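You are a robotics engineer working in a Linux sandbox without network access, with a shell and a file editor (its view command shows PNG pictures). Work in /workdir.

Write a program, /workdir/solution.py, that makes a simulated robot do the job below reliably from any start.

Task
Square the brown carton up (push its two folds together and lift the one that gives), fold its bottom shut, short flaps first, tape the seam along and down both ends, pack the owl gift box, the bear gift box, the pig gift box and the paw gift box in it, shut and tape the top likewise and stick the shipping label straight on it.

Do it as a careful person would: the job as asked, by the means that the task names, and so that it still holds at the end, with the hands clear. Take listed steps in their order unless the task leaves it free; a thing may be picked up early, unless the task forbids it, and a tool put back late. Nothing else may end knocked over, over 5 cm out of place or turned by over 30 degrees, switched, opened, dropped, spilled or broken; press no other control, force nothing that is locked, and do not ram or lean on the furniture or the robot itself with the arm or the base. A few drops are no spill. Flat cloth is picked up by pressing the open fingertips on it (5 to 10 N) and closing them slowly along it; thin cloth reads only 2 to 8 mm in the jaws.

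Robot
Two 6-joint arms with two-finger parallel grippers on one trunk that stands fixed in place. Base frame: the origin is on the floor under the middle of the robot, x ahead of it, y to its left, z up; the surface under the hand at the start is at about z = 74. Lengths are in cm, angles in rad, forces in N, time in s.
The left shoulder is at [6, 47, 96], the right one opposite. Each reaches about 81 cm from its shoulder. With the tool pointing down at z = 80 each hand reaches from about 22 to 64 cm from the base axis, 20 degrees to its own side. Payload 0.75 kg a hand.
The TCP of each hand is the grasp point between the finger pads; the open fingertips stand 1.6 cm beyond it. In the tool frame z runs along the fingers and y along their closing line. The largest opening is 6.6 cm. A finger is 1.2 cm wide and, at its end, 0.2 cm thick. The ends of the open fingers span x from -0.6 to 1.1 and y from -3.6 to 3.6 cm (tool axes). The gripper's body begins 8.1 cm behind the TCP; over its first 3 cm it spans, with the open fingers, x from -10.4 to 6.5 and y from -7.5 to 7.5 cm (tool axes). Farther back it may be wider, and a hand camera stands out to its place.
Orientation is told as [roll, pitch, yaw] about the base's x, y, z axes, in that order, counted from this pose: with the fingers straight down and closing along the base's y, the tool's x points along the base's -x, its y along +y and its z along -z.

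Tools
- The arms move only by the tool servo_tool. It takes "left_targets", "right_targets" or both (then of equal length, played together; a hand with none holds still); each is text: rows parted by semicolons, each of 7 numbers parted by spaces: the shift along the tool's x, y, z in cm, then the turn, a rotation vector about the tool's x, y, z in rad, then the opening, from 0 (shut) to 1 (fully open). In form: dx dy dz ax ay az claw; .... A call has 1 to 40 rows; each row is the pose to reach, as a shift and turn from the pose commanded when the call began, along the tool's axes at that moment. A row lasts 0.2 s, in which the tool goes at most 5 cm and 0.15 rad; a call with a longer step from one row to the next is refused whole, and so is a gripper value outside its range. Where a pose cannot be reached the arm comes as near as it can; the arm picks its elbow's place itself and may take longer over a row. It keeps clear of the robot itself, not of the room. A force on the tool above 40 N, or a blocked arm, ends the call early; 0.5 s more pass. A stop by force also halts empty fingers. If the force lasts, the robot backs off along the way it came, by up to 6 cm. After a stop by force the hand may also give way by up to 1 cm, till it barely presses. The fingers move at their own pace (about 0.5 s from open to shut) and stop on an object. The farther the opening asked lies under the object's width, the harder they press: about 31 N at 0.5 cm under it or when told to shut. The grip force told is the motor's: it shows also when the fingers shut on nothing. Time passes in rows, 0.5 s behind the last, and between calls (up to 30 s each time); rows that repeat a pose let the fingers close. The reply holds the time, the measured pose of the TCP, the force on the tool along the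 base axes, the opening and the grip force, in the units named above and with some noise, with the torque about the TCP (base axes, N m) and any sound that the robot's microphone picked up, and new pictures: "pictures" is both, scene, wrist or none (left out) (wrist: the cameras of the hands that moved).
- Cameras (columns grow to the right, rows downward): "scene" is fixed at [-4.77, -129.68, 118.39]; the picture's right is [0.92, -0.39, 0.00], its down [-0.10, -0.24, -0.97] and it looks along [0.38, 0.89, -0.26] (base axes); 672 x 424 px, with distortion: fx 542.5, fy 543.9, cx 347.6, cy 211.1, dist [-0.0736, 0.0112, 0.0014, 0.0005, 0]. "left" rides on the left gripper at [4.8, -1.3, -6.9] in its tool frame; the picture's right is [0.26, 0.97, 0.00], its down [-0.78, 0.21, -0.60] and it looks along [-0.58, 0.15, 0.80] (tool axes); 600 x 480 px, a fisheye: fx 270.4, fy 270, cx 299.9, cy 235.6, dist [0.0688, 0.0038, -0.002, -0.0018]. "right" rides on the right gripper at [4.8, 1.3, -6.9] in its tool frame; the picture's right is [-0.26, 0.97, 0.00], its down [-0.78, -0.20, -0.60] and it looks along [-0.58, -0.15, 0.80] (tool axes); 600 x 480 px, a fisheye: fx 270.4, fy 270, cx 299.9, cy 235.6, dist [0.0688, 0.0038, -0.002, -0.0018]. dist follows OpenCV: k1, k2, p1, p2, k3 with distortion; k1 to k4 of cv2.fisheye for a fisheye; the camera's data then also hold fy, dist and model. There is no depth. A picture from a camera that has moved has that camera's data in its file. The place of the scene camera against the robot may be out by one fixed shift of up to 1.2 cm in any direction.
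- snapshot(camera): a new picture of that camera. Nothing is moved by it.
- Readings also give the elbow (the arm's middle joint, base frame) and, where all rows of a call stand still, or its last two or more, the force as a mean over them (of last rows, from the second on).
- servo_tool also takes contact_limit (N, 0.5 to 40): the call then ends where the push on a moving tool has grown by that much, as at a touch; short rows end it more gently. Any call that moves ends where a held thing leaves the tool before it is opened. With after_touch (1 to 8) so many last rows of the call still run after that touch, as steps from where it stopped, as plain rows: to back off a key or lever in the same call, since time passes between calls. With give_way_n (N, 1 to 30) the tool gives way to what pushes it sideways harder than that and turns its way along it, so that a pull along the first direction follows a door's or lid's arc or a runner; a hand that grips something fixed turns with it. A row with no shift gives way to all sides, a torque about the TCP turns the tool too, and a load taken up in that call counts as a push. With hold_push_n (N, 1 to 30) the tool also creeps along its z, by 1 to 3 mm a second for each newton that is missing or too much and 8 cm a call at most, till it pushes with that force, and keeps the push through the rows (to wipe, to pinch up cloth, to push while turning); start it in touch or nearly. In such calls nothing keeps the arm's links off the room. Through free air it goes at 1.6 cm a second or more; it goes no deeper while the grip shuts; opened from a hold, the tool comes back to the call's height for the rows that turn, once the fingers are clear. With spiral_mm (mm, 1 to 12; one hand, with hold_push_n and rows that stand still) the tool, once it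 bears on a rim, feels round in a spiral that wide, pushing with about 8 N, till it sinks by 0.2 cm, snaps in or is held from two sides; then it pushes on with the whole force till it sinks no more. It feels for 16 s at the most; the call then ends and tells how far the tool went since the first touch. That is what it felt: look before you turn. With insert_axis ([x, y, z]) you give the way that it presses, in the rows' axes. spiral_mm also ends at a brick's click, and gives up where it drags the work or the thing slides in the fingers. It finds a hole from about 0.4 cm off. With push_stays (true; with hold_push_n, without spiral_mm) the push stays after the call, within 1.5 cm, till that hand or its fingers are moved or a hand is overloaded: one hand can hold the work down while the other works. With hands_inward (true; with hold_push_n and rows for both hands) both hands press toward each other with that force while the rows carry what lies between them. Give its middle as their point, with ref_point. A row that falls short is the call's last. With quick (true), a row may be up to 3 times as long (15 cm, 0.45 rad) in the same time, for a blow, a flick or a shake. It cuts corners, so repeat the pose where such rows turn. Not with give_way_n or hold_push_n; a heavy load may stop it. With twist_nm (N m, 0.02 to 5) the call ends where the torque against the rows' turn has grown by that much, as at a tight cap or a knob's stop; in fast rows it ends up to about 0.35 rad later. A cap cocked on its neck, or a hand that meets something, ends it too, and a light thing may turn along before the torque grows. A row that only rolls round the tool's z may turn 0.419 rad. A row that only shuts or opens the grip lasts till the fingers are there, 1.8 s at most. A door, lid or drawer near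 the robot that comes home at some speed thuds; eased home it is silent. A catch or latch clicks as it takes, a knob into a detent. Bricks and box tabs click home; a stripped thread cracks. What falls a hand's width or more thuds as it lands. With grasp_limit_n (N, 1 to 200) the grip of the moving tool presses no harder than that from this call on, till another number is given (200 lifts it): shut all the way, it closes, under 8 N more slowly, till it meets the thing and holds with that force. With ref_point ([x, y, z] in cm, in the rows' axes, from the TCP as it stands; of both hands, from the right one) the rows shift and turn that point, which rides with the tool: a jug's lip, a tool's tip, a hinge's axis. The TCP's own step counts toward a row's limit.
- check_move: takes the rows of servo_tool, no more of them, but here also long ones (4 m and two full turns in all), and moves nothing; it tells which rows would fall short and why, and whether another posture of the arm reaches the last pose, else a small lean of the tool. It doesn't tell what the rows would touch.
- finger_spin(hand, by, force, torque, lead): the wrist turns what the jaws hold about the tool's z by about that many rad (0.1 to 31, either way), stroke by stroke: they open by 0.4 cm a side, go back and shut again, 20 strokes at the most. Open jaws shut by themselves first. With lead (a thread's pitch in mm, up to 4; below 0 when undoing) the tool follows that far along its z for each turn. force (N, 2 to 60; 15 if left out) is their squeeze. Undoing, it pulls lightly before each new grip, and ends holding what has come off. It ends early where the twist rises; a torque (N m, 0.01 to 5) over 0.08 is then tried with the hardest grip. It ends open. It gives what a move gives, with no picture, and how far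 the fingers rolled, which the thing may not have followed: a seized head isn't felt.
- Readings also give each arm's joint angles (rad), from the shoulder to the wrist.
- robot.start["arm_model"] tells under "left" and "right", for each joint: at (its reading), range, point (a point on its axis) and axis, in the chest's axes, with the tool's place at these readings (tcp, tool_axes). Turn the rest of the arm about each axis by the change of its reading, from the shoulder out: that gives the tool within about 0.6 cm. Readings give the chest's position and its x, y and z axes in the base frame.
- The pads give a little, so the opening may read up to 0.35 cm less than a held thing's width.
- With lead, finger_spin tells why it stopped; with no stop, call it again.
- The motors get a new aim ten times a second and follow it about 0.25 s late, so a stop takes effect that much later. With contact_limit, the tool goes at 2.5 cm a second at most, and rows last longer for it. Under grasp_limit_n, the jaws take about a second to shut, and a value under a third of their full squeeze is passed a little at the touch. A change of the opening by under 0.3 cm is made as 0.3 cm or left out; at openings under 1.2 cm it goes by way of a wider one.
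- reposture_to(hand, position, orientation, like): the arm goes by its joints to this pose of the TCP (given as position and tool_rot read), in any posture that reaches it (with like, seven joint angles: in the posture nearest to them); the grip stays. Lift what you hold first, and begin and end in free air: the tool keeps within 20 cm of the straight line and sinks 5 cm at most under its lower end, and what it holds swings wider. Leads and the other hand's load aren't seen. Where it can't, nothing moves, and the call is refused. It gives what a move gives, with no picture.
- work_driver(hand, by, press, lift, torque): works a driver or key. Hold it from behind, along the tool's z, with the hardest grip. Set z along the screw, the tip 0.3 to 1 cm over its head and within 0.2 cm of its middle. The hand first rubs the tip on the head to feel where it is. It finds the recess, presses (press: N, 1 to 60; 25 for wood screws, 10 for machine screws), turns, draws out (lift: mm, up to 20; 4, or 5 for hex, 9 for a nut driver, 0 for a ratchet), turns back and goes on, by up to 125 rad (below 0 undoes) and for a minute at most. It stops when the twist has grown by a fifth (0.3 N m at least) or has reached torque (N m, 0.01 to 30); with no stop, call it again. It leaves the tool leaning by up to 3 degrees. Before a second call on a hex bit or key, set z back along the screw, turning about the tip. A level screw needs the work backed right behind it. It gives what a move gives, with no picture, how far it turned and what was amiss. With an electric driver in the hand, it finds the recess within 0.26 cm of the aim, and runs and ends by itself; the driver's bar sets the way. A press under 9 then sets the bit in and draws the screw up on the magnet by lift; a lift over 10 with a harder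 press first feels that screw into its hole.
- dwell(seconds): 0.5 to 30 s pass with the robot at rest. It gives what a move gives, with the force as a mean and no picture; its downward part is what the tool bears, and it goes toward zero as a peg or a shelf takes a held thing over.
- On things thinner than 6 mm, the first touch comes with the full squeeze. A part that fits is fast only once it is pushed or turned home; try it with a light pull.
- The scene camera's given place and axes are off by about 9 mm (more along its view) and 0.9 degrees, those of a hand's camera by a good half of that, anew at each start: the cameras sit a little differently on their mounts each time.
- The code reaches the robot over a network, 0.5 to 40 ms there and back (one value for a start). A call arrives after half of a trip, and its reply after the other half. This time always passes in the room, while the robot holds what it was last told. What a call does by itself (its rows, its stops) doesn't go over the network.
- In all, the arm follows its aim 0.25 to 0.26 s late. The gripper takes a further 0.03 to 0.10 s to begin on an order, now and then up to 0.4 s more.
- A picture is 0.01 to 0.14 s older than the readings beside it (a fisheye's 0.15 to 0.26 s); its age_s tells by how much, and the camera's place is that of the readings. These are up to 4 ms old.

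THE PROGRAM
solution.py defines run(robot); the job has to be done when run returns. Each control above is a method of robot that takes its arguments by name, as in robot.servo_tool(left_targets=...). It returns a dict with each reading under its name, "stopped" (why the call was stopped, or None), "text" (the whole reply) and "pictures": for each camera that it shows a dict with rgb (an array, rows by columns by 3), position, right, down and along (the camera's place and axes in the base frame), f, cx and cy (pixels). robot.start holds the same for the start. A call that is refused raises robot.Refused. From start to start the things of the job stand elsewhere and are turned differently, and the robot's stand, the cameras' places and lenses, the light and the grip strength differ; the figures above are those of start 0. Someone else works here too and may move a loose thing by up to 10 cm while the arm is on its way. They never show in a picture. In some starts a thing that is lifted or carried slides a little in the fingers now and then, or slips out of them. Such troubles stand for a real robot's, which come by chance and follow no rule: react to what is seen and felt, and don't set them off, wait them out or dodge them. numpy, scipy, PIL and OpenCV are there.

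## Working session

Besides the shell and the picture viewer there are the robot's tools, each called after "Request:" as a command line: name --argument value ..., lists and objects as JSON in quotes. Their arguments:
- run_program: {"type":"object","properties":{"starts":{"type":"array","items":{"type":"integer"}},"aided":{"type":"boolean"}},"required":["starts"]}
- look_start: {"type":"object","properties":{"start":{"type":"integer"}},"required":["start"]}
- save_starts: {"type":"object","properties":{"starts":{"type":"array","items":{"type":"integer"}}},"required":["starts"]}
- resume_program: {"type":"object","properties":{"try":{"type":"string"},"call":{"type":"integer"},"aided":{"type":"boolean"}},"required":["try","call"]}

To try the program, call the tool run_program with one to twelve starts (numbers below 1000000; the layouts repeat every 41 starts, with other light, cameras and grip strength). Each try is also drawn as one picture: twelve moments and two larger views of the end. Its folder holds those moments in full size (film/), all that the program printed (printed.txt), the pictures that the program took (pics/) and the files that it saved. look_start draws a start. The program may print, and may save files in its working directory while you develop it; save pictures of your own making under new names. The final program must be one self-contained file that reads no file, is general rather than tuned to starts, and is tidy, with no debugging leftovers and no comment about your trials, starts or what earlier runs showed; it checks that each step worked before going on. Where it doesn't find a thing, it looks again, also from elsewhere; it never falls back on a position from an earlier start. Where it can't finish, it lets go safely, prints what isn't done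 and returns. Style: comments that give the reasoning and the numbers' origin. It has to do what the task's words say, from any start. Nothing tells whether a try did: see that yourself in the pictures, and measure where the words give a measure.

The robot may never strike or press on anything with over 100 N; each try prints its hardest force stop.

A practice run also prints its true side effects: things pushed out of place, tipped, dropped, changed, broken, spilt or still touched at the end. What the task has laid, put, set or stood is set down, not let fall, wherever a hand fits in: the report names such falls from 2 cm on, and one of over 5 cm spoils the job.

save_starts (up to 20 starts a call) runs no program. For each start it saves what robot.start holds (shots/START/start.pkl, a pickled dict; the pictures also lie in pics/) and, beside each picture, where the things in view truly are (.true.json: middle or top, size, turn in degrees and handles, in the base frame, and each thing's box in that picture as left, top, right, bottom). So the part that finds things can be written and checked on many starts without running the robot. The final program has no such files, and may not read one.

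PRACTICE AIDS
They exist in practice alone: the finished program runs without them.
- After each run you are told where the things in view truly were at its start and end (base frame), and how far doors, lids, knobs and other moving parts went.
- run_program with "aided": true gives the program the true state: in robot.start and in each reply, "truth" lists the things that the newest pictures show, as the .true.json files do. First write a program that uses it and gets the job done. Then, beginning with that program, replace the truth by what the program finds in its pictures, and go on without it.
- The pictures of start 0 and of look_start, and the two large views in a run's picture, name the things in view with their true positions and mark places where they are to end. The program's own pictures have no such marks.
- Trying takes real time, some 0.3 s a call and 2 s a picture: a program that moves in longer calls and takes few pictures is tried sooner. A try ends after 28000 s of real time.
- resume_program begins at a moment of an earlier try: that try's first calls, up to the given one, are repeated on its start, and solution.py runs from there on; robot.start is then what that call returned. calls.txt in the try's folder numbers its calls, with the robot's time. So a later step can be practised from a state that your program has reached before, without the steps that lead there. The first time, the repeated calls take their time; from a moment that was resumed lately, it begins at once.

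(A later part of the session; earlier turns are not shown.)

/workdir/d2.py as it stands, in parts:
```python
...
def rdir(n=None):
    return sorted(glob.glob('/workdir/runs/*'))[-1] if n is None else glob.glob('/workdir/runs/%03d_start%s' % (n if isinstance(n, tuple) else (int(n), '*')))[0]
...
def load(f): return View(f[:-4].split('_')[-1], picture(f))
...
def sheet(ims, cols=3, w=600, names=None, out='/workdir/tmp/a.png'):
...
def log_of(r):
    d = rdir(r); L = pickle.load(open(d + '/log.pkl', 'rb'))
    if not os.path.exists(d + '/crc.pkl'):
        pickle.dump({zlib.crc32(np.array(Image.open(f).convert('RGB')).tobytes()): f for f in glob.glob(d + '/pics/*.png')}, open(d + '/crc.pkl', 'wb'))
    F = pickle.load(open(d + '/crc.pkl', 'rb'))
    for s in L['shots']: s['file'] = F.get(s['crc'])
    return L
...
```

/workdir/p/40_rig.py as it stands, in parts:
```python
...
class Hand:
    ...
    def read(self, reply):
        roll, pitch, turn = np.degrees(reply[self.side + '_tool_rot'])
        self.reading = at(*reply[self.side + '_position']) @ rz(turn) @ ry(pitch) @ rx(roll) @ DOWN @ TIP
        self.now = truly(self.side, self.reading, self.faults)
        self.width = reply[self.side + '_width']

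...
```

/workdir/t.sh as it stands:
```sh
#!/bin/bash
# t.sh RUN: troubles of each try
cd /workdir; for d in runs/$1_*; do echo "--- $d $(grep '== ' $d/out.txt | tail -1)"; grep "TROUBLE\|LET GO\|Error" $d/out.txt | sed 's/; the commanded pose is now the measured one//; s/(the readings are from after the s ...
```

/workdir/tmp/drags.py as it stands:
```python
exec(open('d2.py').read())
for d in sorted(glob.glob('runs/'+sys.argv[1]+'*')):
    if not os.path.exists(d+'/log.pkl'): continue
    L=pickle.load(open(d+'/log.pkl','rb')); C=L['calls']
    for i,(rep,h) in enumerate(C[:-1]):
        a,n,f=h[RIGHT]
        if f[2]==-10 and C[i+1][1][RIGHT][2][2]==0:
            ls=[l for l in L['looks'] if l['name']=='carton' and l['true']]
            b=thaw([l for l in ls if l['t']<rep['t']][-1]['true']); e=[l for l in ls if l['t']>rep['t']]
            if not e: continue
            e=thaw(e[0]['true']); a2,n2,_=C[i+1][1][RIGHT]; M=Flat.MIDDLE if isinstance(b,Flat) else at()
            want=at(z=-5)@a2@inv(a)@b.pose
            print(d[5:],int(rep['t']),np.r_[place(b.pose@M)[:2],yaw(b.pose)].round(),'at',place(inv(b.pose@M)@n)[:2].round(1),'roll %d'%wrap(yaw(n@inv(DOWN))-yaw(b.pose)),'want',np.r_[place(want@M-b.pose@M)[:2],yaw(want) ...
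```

Request:
run_program --starts '[44,58,59,93,50,54,64,78]' --aided true

```text
start 44: the program ran to its end; ended at 1522 s after 704 calls; force stops 0; side effects: none; picture: runs/096_start44/film.png
truly, at the start (base frame, cm): brown carton middle [40.9, -13.5, 74.2], turned -101.0 degrees; owl gift box middle [32.9, 21.6, 76.1], turned -75.0 degrees; brown carton inside top [36.6, -12.7, 82.3], turned -101.0 degrees; bear gift box middle [44.7, 23.4, 75.6], turned -155.0 degrees; pig gift box middle [41.6, 9.2, 75.7], turned 67.0 degrees; paw gift box middle [30.1, 8.1, 75.4], turned -163.0 degrees; shipping label middle [60.6, 5.4, 81.5], turned -90.0 degrees; brown carton left bottom flap middle [32.9, -8.9, 74.8], turned to 0.0 degrees (shut 90.0, open 0.0); brown carton front bottom flap middle [32.0, -11.8, 74.2], turned to 0.0 degrees (shut 90.0, open 0.0); brown carton back bottom flap middle [29.0, -27.5, 75.1], turned to 0.0 degrees (shut 90.0, open 0.0); brown carton left wall middle [41.5, -10.6, 74.8], turned to 2.0 degrees (shut 90.0, open 0.0); brown carton back wall middle [37.9, -29.2, 75.1], turned to 178.0 degrees (shut 90.0, open 0.0); brown carton left top flap middle [50.1, -12.2, 74.8], turned to 0.0 degrees (shut 90.0, open 0.0); brown carton front top flap middle [49.9, -15.3, 74.2], turned to 0.0 degrees (shut 90.0, open 0.0); brown carton back top flap middle [46.9, -31.0, 75.1], turned to 0.0 degrees (shut 90.0, open 0.0); label feeder middle [63.2, 5.3, 77.7], turned -90.0 degrees
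truly, at the end (base frame, cm): brown carton middle [31.2, -16.0, 79.2], turned 142.0 degrees; shipping label middle [38.0, -6.7, 84.5], turned -129.0 degrees; little owl middle [31.5, 51.0, 75.9], turned -90.0 degrees; brown carton front top flap middle [33.7, -12.8, 84.3], turned to 90.4 degrees (shut 90.0, open 0.0); picket fence middle [39.5, 52.5, 75.9], turned -90.0 degrees; red tape gun middle [50.7, -49.5, 76.9], turned 32.0 degrees; brown carton back top flap middle [38.2, -5.9, 84.3], turned to 90.4 degrees (shut 90.0, open 0.0); brown carton right top flap middle [30.4, -4.8, 83.4], turned to 96.6 degrees (shut 90.0, open 0.0)
truly, parts that move: brown carton left bottom flap turns from 90 (shut) to 0 (open) degrees: 0 at the start, 0 to 160.3 on the way, 89.8 at the end; brown carton front bottom flap turns from 90 (shut) to 0 (open) degrees: 0 at the start, -51.4 to 90.5 on the way, 90.1 at the end; brown carton back bottom flap turns from 90 (shut) to 0 (open) degrees: 0 at the start, -34.8 to 90.4 on the way, 90.1 at the end; brown carton left wall turns from 90 (shut) to 0 (open) degrees: 2 at the start, 2 to 135 on the way, 87.6 at the end; brown carton back wall turns from 90 (shut) to 0 (open) degrees: 178 at the start, 45 to 178 on the way, 92.4 at the end; brown carton left top flap turns from 90 (shut) to 0 (open) degrees: 0 at the start, -43.3 to 157 on the way, 95.8 at the end; brown carton front top flap turns from 90 (shut) to 0 (open) degrees: 0 at the start, -79.7 to 90.4 on the way, 90.4 at the end; brown carton back top flap turns from 90 (shut) to 0 (open) degrees: 0 at the start, -78.1 to 90.5 on the way, 90.4 at the end
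Could not make room: stopped in row 8 (left hand): the held thing left the tool; the commanded pose is now the measured one
Done.

start 58: the program ran to its end; ended at 813 s after 396 calls; force stops 0; side effects: none; picture: runs/096_start58/film.png
truly, at the start (base frame, cm): owl gift box middle [34.2, 18.6, 76.1], turned -57.0 degrees; brown carton inside top [47.2, -17.2, 82.3], turned -130.0 degrees; bear gift box middle [38.6, 2.5, 75.6], turned 79.0 degrees; pig gift box middle [28.9, -9.7, 75.7], turned -159.0 degrees; paw gift box middle [28.8, -1.4, 75.4], turned -179.0 degrees; shipping label middle [48.6, 7.0, 81.5], turned -109.0 degrees; brown carton back bottom flap middle [33.4, -26.4, 75.1], turned to 0.0 degrees (shut 90.0, open 0.0); brown carton right bottom flap middle [31.7, -29.0, 74.5], turned to -0.0 degrees (shut 90.0, open 0.0); brown carton front bottom flap middle [43.7, -14.2, 74.2], turned to 0.0 degrees (shut 90.0, open 0.0); label feeder middle [51.1, 6.2, 77.7], turned -109.0 degrees; brown carton left bottom flap middle [45.9, -12.1, 74.8], turned to 0.0 degrees (shut 90.0, open 0.0); brown carton back wall middle [40.4, -32.3, 75.1], turned to 178.0 degrees (shut 90.0, open 0.0); brown carton left wall middle [52.6, -17.8, 74.8], turned to 2.0 degrees (shut 90.0, open 0.0); brown carton back top flap middle [47.4, -38.2, 75.1], turned to 0.0 degrees (shut 90.0, open 0.0); brown carton front top flap middle [57.6, -26.0, 74.2], turned to 0.0 degrees (shut 90.0, open 0.0); brown carton left top flap middle [59.3, -23.4, 74.8], turned to 0.0 degrees (shut 90.0, open 0.0)
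truly, at the end (base frame, cm): brown carton middle [40.5, -7.8, 87.1], turned 136.0 degrees; owl gift box middle [58.2, 24.7, 76.1], turned -19.0 degrees; brown carton inside top [34.9, -13.7, 91.6], turned 136.0 degrees; bear gift box middle [30.3, 28.4, 75.6], turned 41.0 degrees; pig gift box middle [48.4, 22.6, 75.7], turned -169.0 degrees; paw gift box middle [40.0, 32.5, 75.4], turned -170.0 degrees; shipping label middle [48.6, 7.0, 81.5], turned -109.0 degrees; brown carton back bottom flap middle [31.1, -16.8, 94.6], turned to 53.4 degrees (shut 90.0, open 0.0); brown carton left bottom flap middle [39.9, -18.3, 91.7], turned to 92.2 degrees (shut 90.0, open 0.0); brown carton back wall middle [28.8, -19.2, 87.1], turned to 92.1 degrees (shut 90.0, open 0.0); brown carton left wall middle [42.7, -21.3, 87.1], turned to 87.9 degrees (shut 90.0, open 0.0); brown carton front bottom flap middle [38.3, -10.1, 94.6], turned to 53.4 degrees (shut 90.0, open 0.0); brown carton right bottom flap middle [29.4, -8.7, 91.7], turned to 92.2 degrees (shut 90.0, open 0.0); brown carton back top flap middle [28.8, -19.1, 78.0], turned to 1.0 degrees (shut 90.0, open 0.0); brown carton left top flap middle [42.7, -21.3, 78.4], turned to 0.0 degrees (shut 90.0, open 0.0); brown carton right wall middle [26.6, -5.7, 87.1], turned to 87.9 degrees (shut 90.0, open 0.0)
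truly, parts that move: brown carton back bottom flap turns from 90 (shut) to 0 (open) degrees: 0 at the start, -33 to 90.5 on the way, 53.4 at the end; brown carton right bottom flap turns from 90 (shut) to 0 (open) degrees: -0 at the start, -0 to 151.8 on the way, 92.2 at the end; brown carton front bottom flap turns from 90 (shut) to 0 (open) degrees: 0 at the start, -47.8 to 90.4 on the way, 53.4 at the end; brown carton left bottom flap turns from 90 (shut) to 0 (open) degrees: 0 at the start, 0 to 151.6 on the way, 92.2 at the end; brown carton back wall turns from 90 (shut) to 0 (open) degrees: 178 at the start, 45 to 178 on the way, 92.1 at the end; brown carton left wall turns from 90 (shut) to 0 (open) degrees: 2 at the start, 2 to 135 on the way, 87.9 at the end; brown carton back top flap turns from 90 (shut) to 0 (open) degrees: 0 at the start, -0.2 to 2.2 on the way, 1 at the end; brown carton front top flap turns from 90 (shut) to 0 (open) degrees: 0 at the start, -0.8 to 1.2 on the way, 0.8 at the end
Could not tape the bottom: stopped in row 5 (right hand): the held thing left the tool; the commanded pose is now the measured one
Could not tape the bottom: the gun is not found
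Could not tape the bottom: there is no room for the hands at the gun
Could not tape the bottom: there is no room for the hands at the gun
Not done: tape the bottom; turn it over; open its top; pack the owl gift box; pack the pig gift box; pack the paw gift box; pack the bear gift box; fold the short top flaps; fold the long top flaps; tape the top; take the label; lay the label on; press the label down

start 59: the program ran to its end; ended at 1603 s after 775 calls; force stops 0; side effects: none; picture: runs/096_start59/film.png
truly, at the start (base frame, cm): brown carton middle [46.5, -13.0, 74.2], turned -90.0 degrees; owl gift box middle [49.5, 10.6, 76.1], turned 104.0 degrees; brown carton inside top [42.0, -13.0, 82.3], turned -90.0 degrees; bear gift box middle [48.0, 21.0, 75.6], turned -149.0 degrees; pig gift box middle [36.9, 7.4, 75.7], turned -16.0 degrees; paw gift box middle [38.5, 27.8, 75.4], turned -40.0 degrees; shipping label middle [58.5, 11.5, 81.5], turned -90.0 degrees; brown carton left bottom flap middle [37.8, -10.0, 74.8], turned to 0.0 degrees (shut 90.0, open 0.0); brown carton front bottom flap middle [37.4, -13.0, 74.2], turned to 0.0 degrees (shut 90.0, open 0.0); brown carton left wall middle [46.5, -10.0, 74.8], turned to 2.0 degrees (shut 90.0, open 0.0); brown carton back bottom flap middle [37.4, -29.0, 75.1], turned to 0.0 degrees (shut 90.0, open 0.0); brown carton back wall middle [46.5, -29.0, 75.1], turned to 178.0 degrees (shut 90.0, open 0.0); brown carton left top flap middle [55.2, -10.0, 74.8], turned to 0.0 degrees (shut 90.0, open 0.0); brown carton front top flap middle [55.6, -13.0, 74.2], turned to 0.0 degrees (shut 90.0, open 0.0); brown carton right bottom flap middle [37.7, -32.0, 74.5], turned to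 -0.0 degrees (shut 90.0, open 0.0); brown carton right wall middle [46.5, -32.0, 74.5], turned to 2.0 degrees (shut 90.0, open 0.0)
truly, at the end (base frame, cm): brown carton middle [33.0, -19.5, 79.2], turned 136.0 degrees; shipping label middle [40.6, -10.6, 84.5], turned -134.0 degrees; brown carton front top flap middle [35.8, -16.6, 84.3], turned to 90.5 degrees (shut 90.0, open 0.0); brown carton left top flap middle [43.6, -18.5, 83.5], turned to 95.8 degrees (shut 90.0, open 0.0); little owl middle [36.5, 51.0, 75.9], turned -90.0 degrees; brown carton left wall middle [46.6, -21.3, 79.2], turned to 88.3 degrees (shut 90.0, open 0.0); brown carton back top flap middle [41.2, -10.4, 84.3], turned to 90.5 degrees (shut 90.0, open 0.0); picket fence middle [44.5, 52.5, 75.9], turned -90.0 degrees; brown carton right top flap middle [33.5, -8.4, 83.5], turned to 96.4 degrees (shut 90.0, open 0.0); picket fence middle [52.0, 51.0, 75.9], turned -90.0 degrees; brown carton right wall middle [30.5, -5.7, 79.2], turned to 88.3 degrees (shut 90.0, open 0.0)
truly, parts that move: brown carton left bottom flap turns from 90 (shut) to 0 (open) degrees: 0 at the start, 0 to 151 on the way, 89.7 at the end; brown carton front bottom flap turns from 90 (shut) to 0 (open) degrees: 0 at the start, -46.2 to 90.4 on the way, 90 at the end; brown carton left wall turns from 90 (shut) to 0 (open) degrees: 2 at the start, 2 to 135 on the way, 88.3 at the end; brown carton back bottom flap turns from 90 (shut) to 0 (open) degrees: 0 at the start, -33.4 to 90.4 on the way, 90.1 at the end; brown carton back wall turns from 90 (shut) to 0 (open) degrees: 178 at the start, 45 to 178 on the way, 91.7 at the end; brown carton left top flap turns from 90 (shut) to 0 (open) degrees: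 0 at the start, -46 to 156.9 on the way, 95.8 at the end; brown carton front top flap turns from 90 (shut) to 0 (open) degrees: 0 at the start, -78.9 to 90.6 on the way, 90.5 at the end; brown carton right bottom flap turns from 90 (shut) to 0 (open) degrees: -0 at the start, -0 to 151.6 on the way, 89.8 at the end
Could not put the gun back: stopped in row 39 (right hand): the held thing left the tool; the commanded pose is now the measured one
Could not put the gun back: the gun is not found
Could not put the gun back: there is no room for the hands at the gun
Could not put the gun back: there is no room for the hands at the gun
Done.

start 93: the program ran to its end; ended at 1658 s after 741 calls; force stops 0; side effects: none; picture: runs/096_start93/film.png
truly, at the start (base frame, cm): brown carton middle [38.7, -21.7, 74.2], turned -66.0 degrees; owl gift box middle [39.7, 21.0, 76.1], turned -83.0 degrees; brown carton inside top [34.7, -23.5, 82.3], turned -66.0 degrees; bear gift box middle [30.7, 11.9, 75.6], turned -129.0 degrees; pig gift box middle [34.7, 31.2, 75.7], turned -66.0 degrees; paw gift box middle [34.1, 1.0, 75.4], turned -74.0 degrees; shipping label middle [43.2, 4.0, 81.5], turned -84.0 degrees; label feeder middle [45.7, 4.3, 77.7], turned -84.0 degrees; brown carton left bottom flap middle [29.5, -22.5, 74.8], turned to 0.0 degrees (shut 90.0, open 0.0); brown carton left wall middle [37.5, -18.9, 74.8], turned to 2.0 degrees (shut 90.0, open 0.0); brown carton front bottom flap middle [30.4, -25.4, 74.2], turned to 0.0 degrees (shut 90.0, open 0.0); brown carton left top flap middle [45.5, -15.3, 74.8], turned to 0.0 degrees (shut 90.0, open 0.0); brown carton front top flap middle [47.1, -17.9, 74.2], turned to 0.0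 degrees (shut 90.0, open 0.0); brown carton back bottom flap middle [36.9, -40.0, 75.1], turned to 0.0 degrees (shut 90.0, open 0.0); brown carton back wall middle [45.3, -36.3, 75.1], turned to 178.0 degrees (shut 90.0, open 0.0); brown carton right bottom flap middle [38.5, -42.6, 74.5], turned to -0.0 degrees (shut 90.0, open 0.0)
truly, at the end (base frame, cm): brown carton middle [28.3, -19.1, 79.2], turned 136.0 degrees; shipping label middle [36.4, -10.9, 84.5], turned -134.0 degrees; brown carton front top flap middle [31.1, -16.2, 84.3], turned to 90.6 degrees (shut 90.0, open 0.0); brown carton left top flap middle [39.2, -18.3, 83.5], turned to 96.0 degrees (shut 90.0, open 0.0); little owl middle [31.5, 51.0, 75.9], turned -90.0 degrees; brown carton left wall middle [42.1, -21.2, 79.2], turned to 90.6 degrees (shut 90.0, open 0.0); picket fence middle [39.5, 52.5, 75.9], turned -90.0 degrees; brown carton back top flap middle [37.0, -10.5, 84.3], turned to 90.6 degrees (shut 90.0, open 0.0); brown carton right top flap middle [28.9, -8.4, 83.4], turned to 97.2 degrees (shut 90.0, open 0.0); picket fence middle [47.0, 51.0, 75.9], turned -90.0 degrees; brown carton back wall middle [39.9, -7.6, 79.2], turned to 89.4 degrees (shut 90.0, open 0.0); brown carton right wall middle [26.1, -5.5, 79.2], turned to 90.6 degrees (shut 90.0, open 0.0); brown carton back bottom flap middle [37.0, -10.5, 74.2], turned to 90.0 degrees (shut 90.0, open 0.0); red tape gun middle [52.9, -57.5, 76.9], turned 1.0 degrees
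truly, parts that move: brown carton left bottom flap turns from 90 (shut) to 0 (open) degrees: 0 at the start, 0 to 156.8 on the way, 92.3 at the end; brown carton left wall turns from 90 (shut) to 0 (open) degrees: 2 at the start, 2 to 135 on the way, 90.6 at the end; brown carton front bottom flap turns from 90 (shut) to 0 (open) degrees: 0 at the start, -46 to 90.7 on the way, 90.3 at the end; brown carton left top flap turns from 90 (shut) to 0 (open) degrees: 0 at the start, -44.1 to 156.4 on the way, 96 at the end; brown carton front top flap turns from 90 (shut) to 0 (open) degrees: 0 at the start, -78.7 to 90.8 on the way, 90.6 at the end; brown carton back bottom flap turns from 90 (shut) to 0 (open) degrees: 0 at the start, -33.6 to 90.8 on the way, 90 at the end; brown carton back wall turns from 90 (shut) to 0 (open) degrees: 178 at the start, 45 to 178 on the way, 89.4 at the end; brown carton right bottom flap turns from 90 (shut) to 0 (open) degrees: -0 at the start, -0 to 150.3 on the way, 90.3 at the end
Done.

start 50: the program ran to its end; ended at 738 s after 337 calls; force stops 0; side effects: none; picture: runs/096_start50/film.png
truly, at the start (base frame, cm): brown carton middle [50.0, -22.9, 74.2], turned -98.0 degrees; owl gift box middle [31.7, -5.3, 76.1], turned -3.0 degrees; brown carton inside top [45.6, -22.3, 82.3], turned -98.0 degrees; bear gift box middle [29.0, 9.8, 75.6], turned -96.0 degrees; pig gift box middle [43.8, -4.8, 75.7], turned -158.0 degrees; paw gift box middle [45.1, 11.2, 75.4], turned 50.0 degrees; shipping label middle [55.0, 1.4, 81.5], turned -97.0 degrees; brown carton left bottom flap middle [41.7, -18.7, 74.8], turned to 0.0 degrees (shut 90.0, open 0.0); brown carton front bottom flap middle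 [40.9, -21.7, 74.2], turned to 0.0 degrees (shut 90.0, open 0.0); brown carton back bottom flap middle [38.8, -37.5, 75.1], turned to 0.0 degrees (shut 90.0, open 0.0); brown carton left wall middle [50.4, -19.9, 74.8], turned to 2.0 degrees (shut 90.0, open 0.0); brown carton back wall middle [47.9, -38.7, 75.1], turned to 178.0 degrees (shut 90.0, open 0.0); brown carton right bottom flap middle [38.8, -40.5, 74.5], turned to -0.0 degrees (shut 90.0, open 0.0); brown carton right wall middle [47.5, -41.7, 74.5], turned to 2.0 degrees (shut 90.0, open 0.0); label feeder middle [57.6, 1.1, 77.7], turned -97.0 degrees; brown carton left top flap middle [59.1, -21.0, 74.8], turned to 0.0 degrees (shut 90.0, open 0.0)
truly, at the end (base frame, cm): brown carton middle [42.5, -4.4, 87.1], turned 141.0 degrees; owl gift box middle [56.3, 25.7, 76.1], turned 0.0 degrees; brown carton inside top [37.4, -10.8, 91.6], turned 141.0 degrees; bear gift box middle [56.3, 35.9, 75.6], turned -60.0 degrees; pig gift box middle [30.4, 27.5, 75.7], turned 129.0 degrees; paw gift box middle [40.2, 29.9, 75.4], turned 30.0 degrees; shipping label middle [55.0, 1.4, 81.5], turned -97.0 degrees; brown carton back bottom flap middle [33.9, -14.2, 94.6], turned to 53.4 degrees (shut 90.0, open 0.0); brown carton back wall middle [31.8, -16.8, 87.1], turned to 92.4 degrees (shut 90.0, open 0.0); brown carton left bottom flap middle [42.8, -14.9, 91.7], turned to 92.1 degrees (shut 90.0, open 0.0); little owl middle [31.5, 41.0, 75.9], turned -90.0 degrees; brown carton left wall middle [45.9, -17.6, 87.1], turned to 87.6 degrees (shut 90.0, open 0.0); brown carton front bottom flap middle [40.5, -6.9, 94.6], turned to 53.4 degrees (shut 90.0, open 0.0); brown carton right bottom flap middle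 [31.5, -6.3, 91.7], turned to 91.6 degrees (shut 90.0, open 0.0); brown carton back top flap middle [31.8, -16.8, 78.0], turned to 0.3 degrees (shut 90.0, open 0.0); brown carton left top flap middle [45.9, -17.6, 78.4], turned to 0.0 degrees (shut 90.0, open 0.0)
truly, parts that move: brown carton left bottom flap turns from 90 (shut) to 0 (open) degrees: 0 at the start, 0 to 151.4 on the way, 92.1 at the end; brown carton front bottom flap turns from 90 (shut) to 0 (open) degrees: 0 at the start, -42.9 to 90.4 on the way, 53.4 at the end; brown carton back bottom flap turns from 90 (shut) to 0 (open) degrees: 0 at the start, -35.4 to 90.4 on the way, 53.4 at the end; brown carton left wall turns from 90 (shut) to 0 (open) degrees: 2 at the start, 2 to 135 on the way, 87.6 at the end; brown carton back wall turns from 90 (shut) to 0 (open) degrees: 178 at the start, 45 to 178 on the way, 92.4 at the end; brown carton right bottom flap turns from 90 (shut) to 0 (open) degrees: -0 at the start, -0 to 151.2 on the way, 91.6 at the end; brown carton right wall turns from 90 (shut) to 0 (open) degrees: 2 at the start, 2 to 135 on the way, 87.6 at the end; brown carton left top flap turns from 90 (shut) to 0 (open) degrees: 0 at the start, 0 to 0 on the way, 0 at the end
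Could not make room: stopped in row 7 (left hand): the held thing left the tool; the commanded pose is now the measured one
Could not tape the bottom: stopped in row 16 (right hand): the held thing left the tool; the commanded pose is now the measured one
Could not tape the bottom: there is no room for the hands at the gun
Could not tape the bottom: there is no room for the hands at the gun
Could not tape the bottom: there is no room for the hands at the gun
Not done: tape the bottom; turn it over; open its top; pack the owl gift box; pack the pig gift box; pack the paw gift box; pack the bear gift box; fold the short top flaps; fold the long top flaps; tape the top; take the label; lay the label on; press the label down

start 54: the program ran to its end; ended at 1556 s after 716 calls; force stops 0; side effects: none; picture: runs/096_start54/film.png
truly, at the start (base frame, cm): brown carton middle [36.3, -23.8, 74.2], turned -82.0 degrees; owl gift box middle [43.2, 9.7, 76.1], turned 14.0 degrees; brown carton inside top [31.9, -24.4, 82.3], turned -82.0 degrees; bear gift box middle [42.0, 22.0, 75.6], turned 56.0 degrees; pig gift box middle [45.0, -3.2, 75.7], turned -63.0 degrees; paw gift box middle [32.4, 5.6, 75.4], turned -32.0 degrees; shipping label middle [56.0, 1.2, 81.5], turned -83.0 degrees; brown carton back top flap middle [47.6, -38.3, 75.1], turned to 0.0 degrees (shut 90.0, open 0.0); brown carton right top flap middle [47.6, -41.4, 74.5], turned to -0.0 degrees (shut 90.0, open 0.0); brown carton back wall middle [38.6, -39.6, 75.1], turned to 178.0 degrees (shut 90.0, open 0.0); brown carton right wall middle [39.0, -42.6, 74.5], turned to 2.0 degrees (shut 90.0, open 0.0); brown carton back bottom flap middle [29.5, -40.9, 75.1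], turned to 0.0 degrees (shut 90.0, open 0.0); brown carton front top flap middle [45.4, -22.5, 74.2], turned to 0.0 degrees (shut 90.0, open 0.0); brown carton right bottom flap middle [30.3, -43.8, 74.5], turned to -0.0 degrees (shut 90.0, open 0.0); brown carton left top flap middle [44.6, -19.6, 74.8], turned to 0.0 degrees (shut 90.0, open 0.0); brown carton left wall middle [35.9, -20.8, 74.8], turned to 2.0 degrees (shut 90.0, open 0.0)
truly, at the end (base frame, cm): brown carton middle [31.5, -16.3, 79.2], turned 142.0 degrees; shipping label middle [38.9, -6.7, 84.4], turned -125.0 degrees; little owl middle [31.5, 46.0, 75.9], turned -90.0 degrees; brown carton front top flap middle [33.9, -13.1, 84.3], turned to 90.6 degrees (shut 90.0, open 0.0); picket fence middle [39.5, 47.5, 75.9], turned -90.0 degrees; brown carton left top flap middle [42.2, -14.2, 83.2], turned to 99.8 degrees (shut 90.0, open 0.0); picket fence middle [47.0, 46.0, 75.9], turned -90.0 degrees; brown carton left wall middle [45.4, -16.7, 79.2], turned to 90.4 degrees (shut 90.0, open 0.0); brown carton back top flap middle [39.1, -6.6, 84.2], turned to 90.8 degrees (shut 90.0, open 0.0); brown carton right top flap middle [30.8, -5.5, 83.4], turned to 97.8 degrees (shut 90.0, open 0.0); cottage roof middle [51.0, 60.5, 78.3], turned -90.0 degrees
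truly, parts that move: brown carton back top flap turns from 90 (shut) to 0 (open) degrees: 0 at the start, -78.2 to 90.9 on the way, 90.8 at the end; brown carton right top flap turns from 90 (shut) to 0 (open) degrees: -0 at the start, -41.9 to 159 on the way, 97.8 at the end; brown carton back wall turns from 90 (shut) to 0 (open) degrees: 178 at the start, 45 to 178 on the way, 89.6 at the end; brown carton right wall turns from 90 (shut) to 0 (open) degrees: 2 at the start, 2 to 135 on the way, 90.4 at the end; brown carton back bottom flap turns from 90 (shut) to 0 (open) degrees: 0 at the start, -33.9 to 90.6 on the way, 90.2 at the end; brown carton front top flap turns from 90 (shut) to 0 (open) degrees: 0 at the start, -78.5 to 90.7 on the way, 90.6 at the end; brown carton right bottom flap turns from 90 (shut) to 0 (open) degrees: -0 at the start, -0 to 151.1 on the way, 89.9 at the end; brown carton left top flap turns from 90 (shut) to 0 (open) degrees: 0 at the start, -44.1 to 156.8 on the way, 99.8 at the end
Could not pack the owl gift box: left hand out of reach, approached as far as the arm can
Done.

start 64: the program ran to its end; ended at 1440 s after 658 calls; force stops 0; side effects: none; picture: runs/096_start64/film.png
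truly, at the start (base frame, cm): owl gift box middle [47.8, 17.6, 76.1], turned -2.0 degrees; brown carton inside top [43.1, -7.2, 82.3], turned -120.0 degrees; bear gift box middle [28.7, 11.1, 75.6], turned 44.0 degrees; pig gift box middle [31.1, 1.0, 75.7], turned -58.0 degrees; paw gift box middle [44.6, 25.9, 75.4], turned 46.0 degrees; shipping label middle [59.9, 13.2, 81.5], turned -76.0 degrees; brown carton back bottom flap middle [31.0, -18.7, 75.1], turned to 0.0 degrees (shut 90.0, open 0.0); brown carton front bottom flap middle [39.1, -4.9, 74.2], turned to 0.0 degrees (shut 90.0, open 0.0); brown carton right bottom flap middle [29.9, -21.5, 74.5], turned to -0.0 degrees (shut 90.0, open 0.0); brown carton left bottom flap middle [40.9, -2.5, 74.8], turned to 0.0 degrees (shut 90.0, open 0.0); brown carton back wall middle [38.9, -23.3, 75.1], turned to 178.0 degrees (shut 90.0, open 0.0); brown carton right wall middle [37.4, -25.9, 74.5], turned to 2.0 degrees (shut 90.0, open 0.0); brown carton left wall middle [48.5, -6.8, 74.8], turned to 2.0 degrees (shut 90.0, open 0.0); brown carton back top flap middle [46.8, -27.9, 75.1], turned to 0.0 degrees (shut 90.0, open 0.0); brown carton front top flap middle [54.9, -14.0, 74.2], turned to 0.0 degrees (shut 90.0, open 0.0); brown carton right top flap middle [45.0, -30.3, 74.5], turned to -0.0 degrees (shut 90.0, open 0.0)
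truly, at the end (base frame, cm): brown carton middle [31.6, -15.9, 79.2], turned 143.0 degrees; shipping label middle [38.9, -6.6, 84.5], turned -125.0 degrees; brown carton front top flap middle [34.0, -12.7, 84.3], turned to 90.7 degrees (shut 90.0, open 0.0); little owl middle [31.5, 56.0, 75.9], turned -90.0 degrees; brown carton left top flap middle [42.1, -13.6, 83.4], turned to 98.0 degrees (shut 90.0, open 0.0); picket fence middle [39.5, 57.5, 75.9], turned -90.0 degrees; brown carton left wall middle [45.4, -15.9, 79.2], turned to 89.2 degrees (shut 90.0, open 0.0); picket fence middle [47.0, 56.0, 75.9], turned -90.0 degrees; brown carton back top flap middle [38.8, -5.9, 84.3], turned to 90.7 degrees (shut 90.0, open 0.0); brown carton right top flap middle [30.7, -5.0, 83.3], turned to 98.2 degrees (shut 90.0, open 0.0); red tape gun middle [55.4, -49.5, 76.9], turned 5.0 degrees
truly, parts that move: brown carton back bottom flap turns from 90 (shut) to 0 (open) degrees: 0 at the start, -23.9 to 90.5 on the way, 90.1 at the end; brown carton front bottom flap turns from 90 (shut) to 0 (open) degrees: 0 at the start, -23 to 90.6 on the way, 90.1 at the end; brown carton right bottom flap turns from 90 (shut) to 0 (open) degrees: -0 at the start, -6.9 to 152 on the way, 89.9 at the end; brown carton left bottom flap turns from 90 (shut) to 0 (open) degrees: 0 at the start, 0 to 151.7 on the way, 89.8 at the end; brown carton back wall turns from 90 (shut) to 0 (open) degrees: 178 at the start, 45 to 178 on the way, 90.8 at the end; brown carton right wall turns from 90 (shut) to 0 (open) degrees: 2 at the start, 2 to 135 on the way, 89.2 at the end; brown carton left wall turns from 90 (shut) to 0 (open) degrees: 2 at the start, 2 to 135 on the way, 89.2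 at the end; brown carton back top flap turns from 90 (shut) to 0 (open) degrees: 0 at the start, -78 to 90.7 on the way, 90.7 at the end
Done.

start 78: the program ran to its end; ended at 1645 s after 751 calls; force stops 0; side effects: none; picture: runs/096_start78/film.png
truly, at the start (base frame, cm): brown carton middle [38.5, -17.7, 74.2], turned -84.0 degrees; owl gift box middle [45.7, 26.0, 76.1], turned -130.0 degrees; brown carton inside top [34.1, -18.2, 82.3], turned -84.0 degrees; bear gift box middle [34.2, 30.9, 75.6], turned -140.0 degrees; pig gift box middle [35.4, 21.4, 75.7], turned -120.0 degrees; paw gift box middle [35.8, 7.7, 75.4], turned 68.0 degrees; shipping label middle [44.2, 5.4, 81.5], turned -89.0 degrees; label feeder middle [46.8, 5.4, 77.7], turned -89.0 degrees; brown carton left bottom flap middle [29.5, -15.7, 74.8], turned to 0.0 degrees (shut 90.0, open 0.0); brown carton front bottom flap middle [29.4, -18.7, 74.2], turned to 0.0 degrees (shut 90.0, open 0.0); brown carton left wall middle [38.2, -14.7, 74.8], turned to 2.0 degrees (shut 90.0, open 0.0); brown carton left top flap middle [46.9, -13.8, 74.8], turned to 0.0 degrees (shut 90.0, open 0.0); brown carton back bottom flap middle [31.2, -34.6, 75.1], turned to 0.0 degrees (shut 90.0, open 0.0); brown carton front top flap middle [47.6, -16.7, 74.2], turned to 0.0 degrees (shut 90.0, open 0.0); brown carton back wall middle [40.3, -33.6, 75.1], turned to 178.0 degrees (shut 90.0, open 0.0); brown carton right bottom flap middle [31.9, -37.6, 74.5], turned to -0.0 degrees (shut 90.0, open 0.0)
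truly, at the end (base frame, cm): brown carton middle [32.2, -17.2, 79.2], turned 143.0 degrees; shipping label middle [34.7, -13.7, 84.5], turned -130.0 degrees; brown carton front top flap middle [34.7, -14.0, 84.3], turned to 90.5 degrees (shut 90.0, open 0.0); little owl middle [31.5, 51.0, 75.9], turned -90.0 degrees; brown carton left top flap middle [42.7, -15.0, 83.5], turned to 95.8 degrees (shut 90.0, open 0.0); picket fence middle [39.5, 52.5, 75.9], turned -90.0 degrees; picket fence middle [47.0, 51.0, 75.9], turned -90.0 degrees; brown carton left wall middle [46.0, -17.4, 79.2], turned to 88.9 degrees (shut 90.0, open 0.0); brown carton back top flap middle [39.5, -7.3, 84.3], turned to 90.4 degrees (shut 90.0, open 0.0); brown carton right top flap middle [31.5, -6.3, 83.7], turned to 92.9 degrees (shut 90.0, open 0.0); red tape gun middle [47.1, -60.4, 76.9], turned 5.0 degrees; brown carton right wall middle [28.2, -3.9, 79.2], turned to 88.9 degrees (shut 90.0, open 0.0); cottage roof middle [51.0, 65.5, 78.3], turned -90.0 degrees
truly, parts that move: brown carton left bottom flap turns from 90 (shut) to 0 (open) degrees: 0 at the start, 0 to 151.9 on the way, 89.8 at the end; brown carton front bottom flap turns from 90 (shut) to 0 (open) degrees: 0 at the start, -39.1 to 90.5 on the way, 90.1 at the end; brown carton left wall turns from 90 (shut) to 0 (open) degrees: 2 at the start, 2 to 135 on the way, 88.9 at the end; brown carton left top flap turns from 90 (shut) to 0 (open) degrees: 0 at the start, -40.7 to 157.1 on the way, 95.8 at the end; brown carton back bottom flap turns from 90 (shut) to 0 (open) degrees: 0 at the start, -33.5 to 90.6 on the way, 90.2 at the end; brown carton front top flap turns from 90 (shut) to 0 (open) degrees: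 0 at the start, -78.5 to 90.6 on the way, 90.5 at the end; brown carton back wall turns from 90 (shut) to 0 (open) degrees: 178 at the start, 45 to 178 on the way, 91.1 at the end; brown carton right bottom flap turns from 90 (shut) to 0 (open) degrees: -0 at the start, -0 to 151.3 on the way, 89.8 at the end
Could not pack the bear gift box: the bear box is not under the hand
Done.
```

```bash
cd /workdir; ./t.sh 096; python3 tmp/drags.py 096
```

```text
--- runs/096_start44  1472 == 19 press the label down
  167 stopped in row 8 (left hand) the held thing left the tool < make_room take_gift move send
--- runs/096_start50   724 == 7 tape the bottom
  197 stopped in row 7 (left hand) the held thing left the tool < make_room take_gift move send
  661 stopped in row 16 (right hand) the held thing left the tool < tape travel glide move send
  709 there is no room for the hands at the gun < tape take_gun right_gun approach approach reach
  718 there is no room for the hands at the gun < tape take_gun right_gun approach approach reach
  726 there is no room for the hands at the gun < tape take_gun right_gun approach approach reach
--- runs/096_start54  1511 == 19 press the label down
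  953 left hand out of reach, approached as far as the arm can < pack move send
--- runs/096_start58   801 == 7 tape the bottom
  696 stopped in row 5 (right hand) the held thing left the tool < tape travel glide move send
  766 the gun is not found < tape take_gun right_gun approach approach reach
  795 there is no room for the hands at the gun < tape take_gun right_gun approach approach reach
  803 there is no room for the hands at the gun < tape take_gun right_gun approach approach reach
--- runs/096_start59  1556 == 19 press the label down
--- runs/096_start64  1390 == 19 press the label down
--- runs/096_start78  1596 == 19 press the label down
 1193 the bear box is not under the hand < pack take_gift
--- runs/096_start93  1614 == 19 press the label down
```

```bash
cd /workdir && export OMP_NUM_THREADS=1 OPENBLAS_NUM_THREADS=1; for s in 50 58; do sed -n '/== 7 /,$p' runs/096_start$s/out.txt | grep -v "TROUBLE\|== " | cut -c1-150; echo; done; sed -n '/== 16 /,/== 17/p' runs/096_start59/out.txt | grep -v "TROUBLE\|== "| cut -c1-150; cat > tmp/q.py <<'EOF'
exec(open('d2.py').read())
ims=[]
for s in (50,58,59):
    d=rdir((96,s)); L=log_of((96,s)); F=pickle.load(open(d+'/crc.pkl','rb'))
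    lk=[l for l in L['looks'] if l['name']=='gun' and l['kind']=='glance']
    ims+=[F[lk[0]['views'][1][1]]]+[F[v[1]] for v in lk[-1]['views']][::-1]
sheet(ims,3,480)
EOF
python3 tmp/q.py
```

```text
  656 #35 grip gun 0.82 [-0.1 -0.  -0.2  1.2 -3.   0.8] roller err [-0.1  0.8 14.8]
  661 STOP stopped in row 16 (right hand): the held thing left the tool; the commanded pose is now the measured one
  681 #36 BAD gun rs 1.23 err [-0.7  0.6  0.   1.1]
  689 #37 see carton ls 1.02 err [-0.3  0.3  0.1 -0.4] [ 0 -5  0  2  0] true [ 37.2 -10.6  92.1 141.3] [-2 92 92 53 53]
  709 #38 BAD gun rs 1.23 err [-0.3  0.7  0.   1. ]
  718 #39 BAD gun rs 1.25 err [-0.2  0.8  0.   1.2]
  726 #40 BAD gun rs 1.23 err [-0.1  0.8  0.   1.7]
  738 real 817 s, 234 calls, 106 pictures

  692 #36 BAD carton ls 0.95 err [-0.7 -0.5  0.1 -0.2] [ 0 -3 -2  0  0] true [ 34.6 -13.   92.1 135.9] [-1 93 92 90 90]
  694 #37 grip gun 1.07 [-0.1  0.1 -0.1  0.1 -3.2 -1. ] roller err [-0.7 -0.1  0.1]
  696 STOP stopped in row 5 (right hand): the held thing left the tool; the commanded pose is now the measured one
  696 heard thud
  716 #38 BAD gun rs 0.82 err [-0.1 -0.1  0.8  4.3]
  728 #39 see carton ls 0.98 err [-0.5 -0.5  0.1 -0.6] [-1 -3 -6  0  0] true [ 34.7 -13.5  92.1 135.9] [-2 92 92 53 53]
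  746 #40 BAD gun rs 0.77 err [ 0.1 -0.4  1.7  1.5]
  753 #41 BAD gun rs 0.69 err [ 0.1 -0.4  1.7  1.5]
  756 #42 BAD gun rs 0.67 err [ 0.1 -0.4  1.7  1.5]
  758 #43 BAD gun rs 0.67 err [ 0.1 -0.4  1.7  1.5]
  763 #44 BAD gun rs 0.52 err [ 0.1 -0.4  1.7  1.5]
  766 #45 BAD gun rs 0.62 err [ 0.1 -0.4  1.7  1.5]
  771 #46 BAD gun rs 0.80 err [ 1.1 -1.6 -0.3  1.7]
  781 #47 BAD gun rs 0.56 err [ 1.1 -1.6 -0.3  1.7]
  784 #48 BAD gun rs 0.63 err [ 1.1 -1.6 -0.3  1.7]
  788 #49 BAD gun rs 0.63 err [ 1.1 -1.6 -0.3  1.7]
  791 #50 BAD gun rs 0.85 err [-0.8 -0.4 -0.2  2.8]
  795 #51 BAD gun rs 0.83 err [-4.7 -7.5 -0.4  3.9]
  803 #52 BAD gun rs 0.95 err [ 0.2  0.1 -3.   0.8]
  813 real 897 s, 269 calls, 130 pictures

 1284 #93 grip gun 0.82 [ -0.1  -0.1  -0.   -0.2 -10.2   0.6] roller err [ 0.1 -0.2 -0.4]
 1292 #94 grip gun 0.94 [ 0.2  0.   0.1  0.8 -1.3 -0.6] roller err [ 0.2 -0.1 -0.5]
 1296 heard rip, snap, rip
 1304 heard snap, rip, rip, rip
 1333 heard rip, rip, snap, rip
 1336 heard snap
 1356 STOP stopped in row 39 (right hand): the held thing left the tool; the commanded pose is now the measured one
 1356 heard thud
 1365 #95 BAD gun rs 0.09 err [  -7.3   17.5    0.8 -139.9]
 1369 #96 BAD gun rs 0.09 err [  -7.3   17.5    0.8 -139.9]
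 1374 #97 BAD gun rs 0.74 err [0.2 0.9 1.2 1.3]
 1385 #98 BAD carton ls 0.92 err [-0.2 -0.2  0.2  0.1] [  0 -19  -8 -45 -31] true [ 38.3 -13.1  84.2 135.7] [ 2 96 97 90 90]
 1423 #99 BAD gun rs 0.65 err [0.2 0.9 1.2 1.3]
 1428 #100 BAD gun rs 0.78 err [ 0.1  0.5  2.5 -0.4]
 1433 #101 BAD gun rs 0.61 err [ 0.1  0.5  2.5 -0.4]
 1435 #102 BAD gun rs 0.44 err [ 0.1  0.5  2.5 -0.4]
 1438 #103 BAD gun rs 0.74 err [-0.6  1.2  3.1 -2.9]
 1441 #104 BAD gun rs 0.59 err [-0.6  1.2  3.1 -2.9]
 1444 #105 BAD gun rs 0.41 err [-0.6  1.2  3.1 -2.9]
 1446 #106 BAD gun rs 0.63 err [-0.6  1.2  3.1 -2.9]
 1453 #107 BAD gun rs 0.48 err [-0.6  1.2  3.1 -2.9]
 1456 #108 BAD gun rs 0.63 err [-0.6  1.2  3.1 -2.9]
 1461 #109 BAD gun rs 0.80 err [-0.2  0.1  0.7 -1.2]
 1481 #111 BAD carton rs 0.89 err [-0.  -0.5  0.2  0.3] [  0  -7 -11 -42 -31] true [ 38.3 -13.1  84.2 135.7] [ 2 96 97 90 90]
 1494 #112 BAD carton ls 0.84 err [-0.2 -0.2  0.1 -0. ] [  0  -7  -8 -33 -41] true [ 38.3 -13.1  84.2 135.7] [ 2 96 97 90 90]
```

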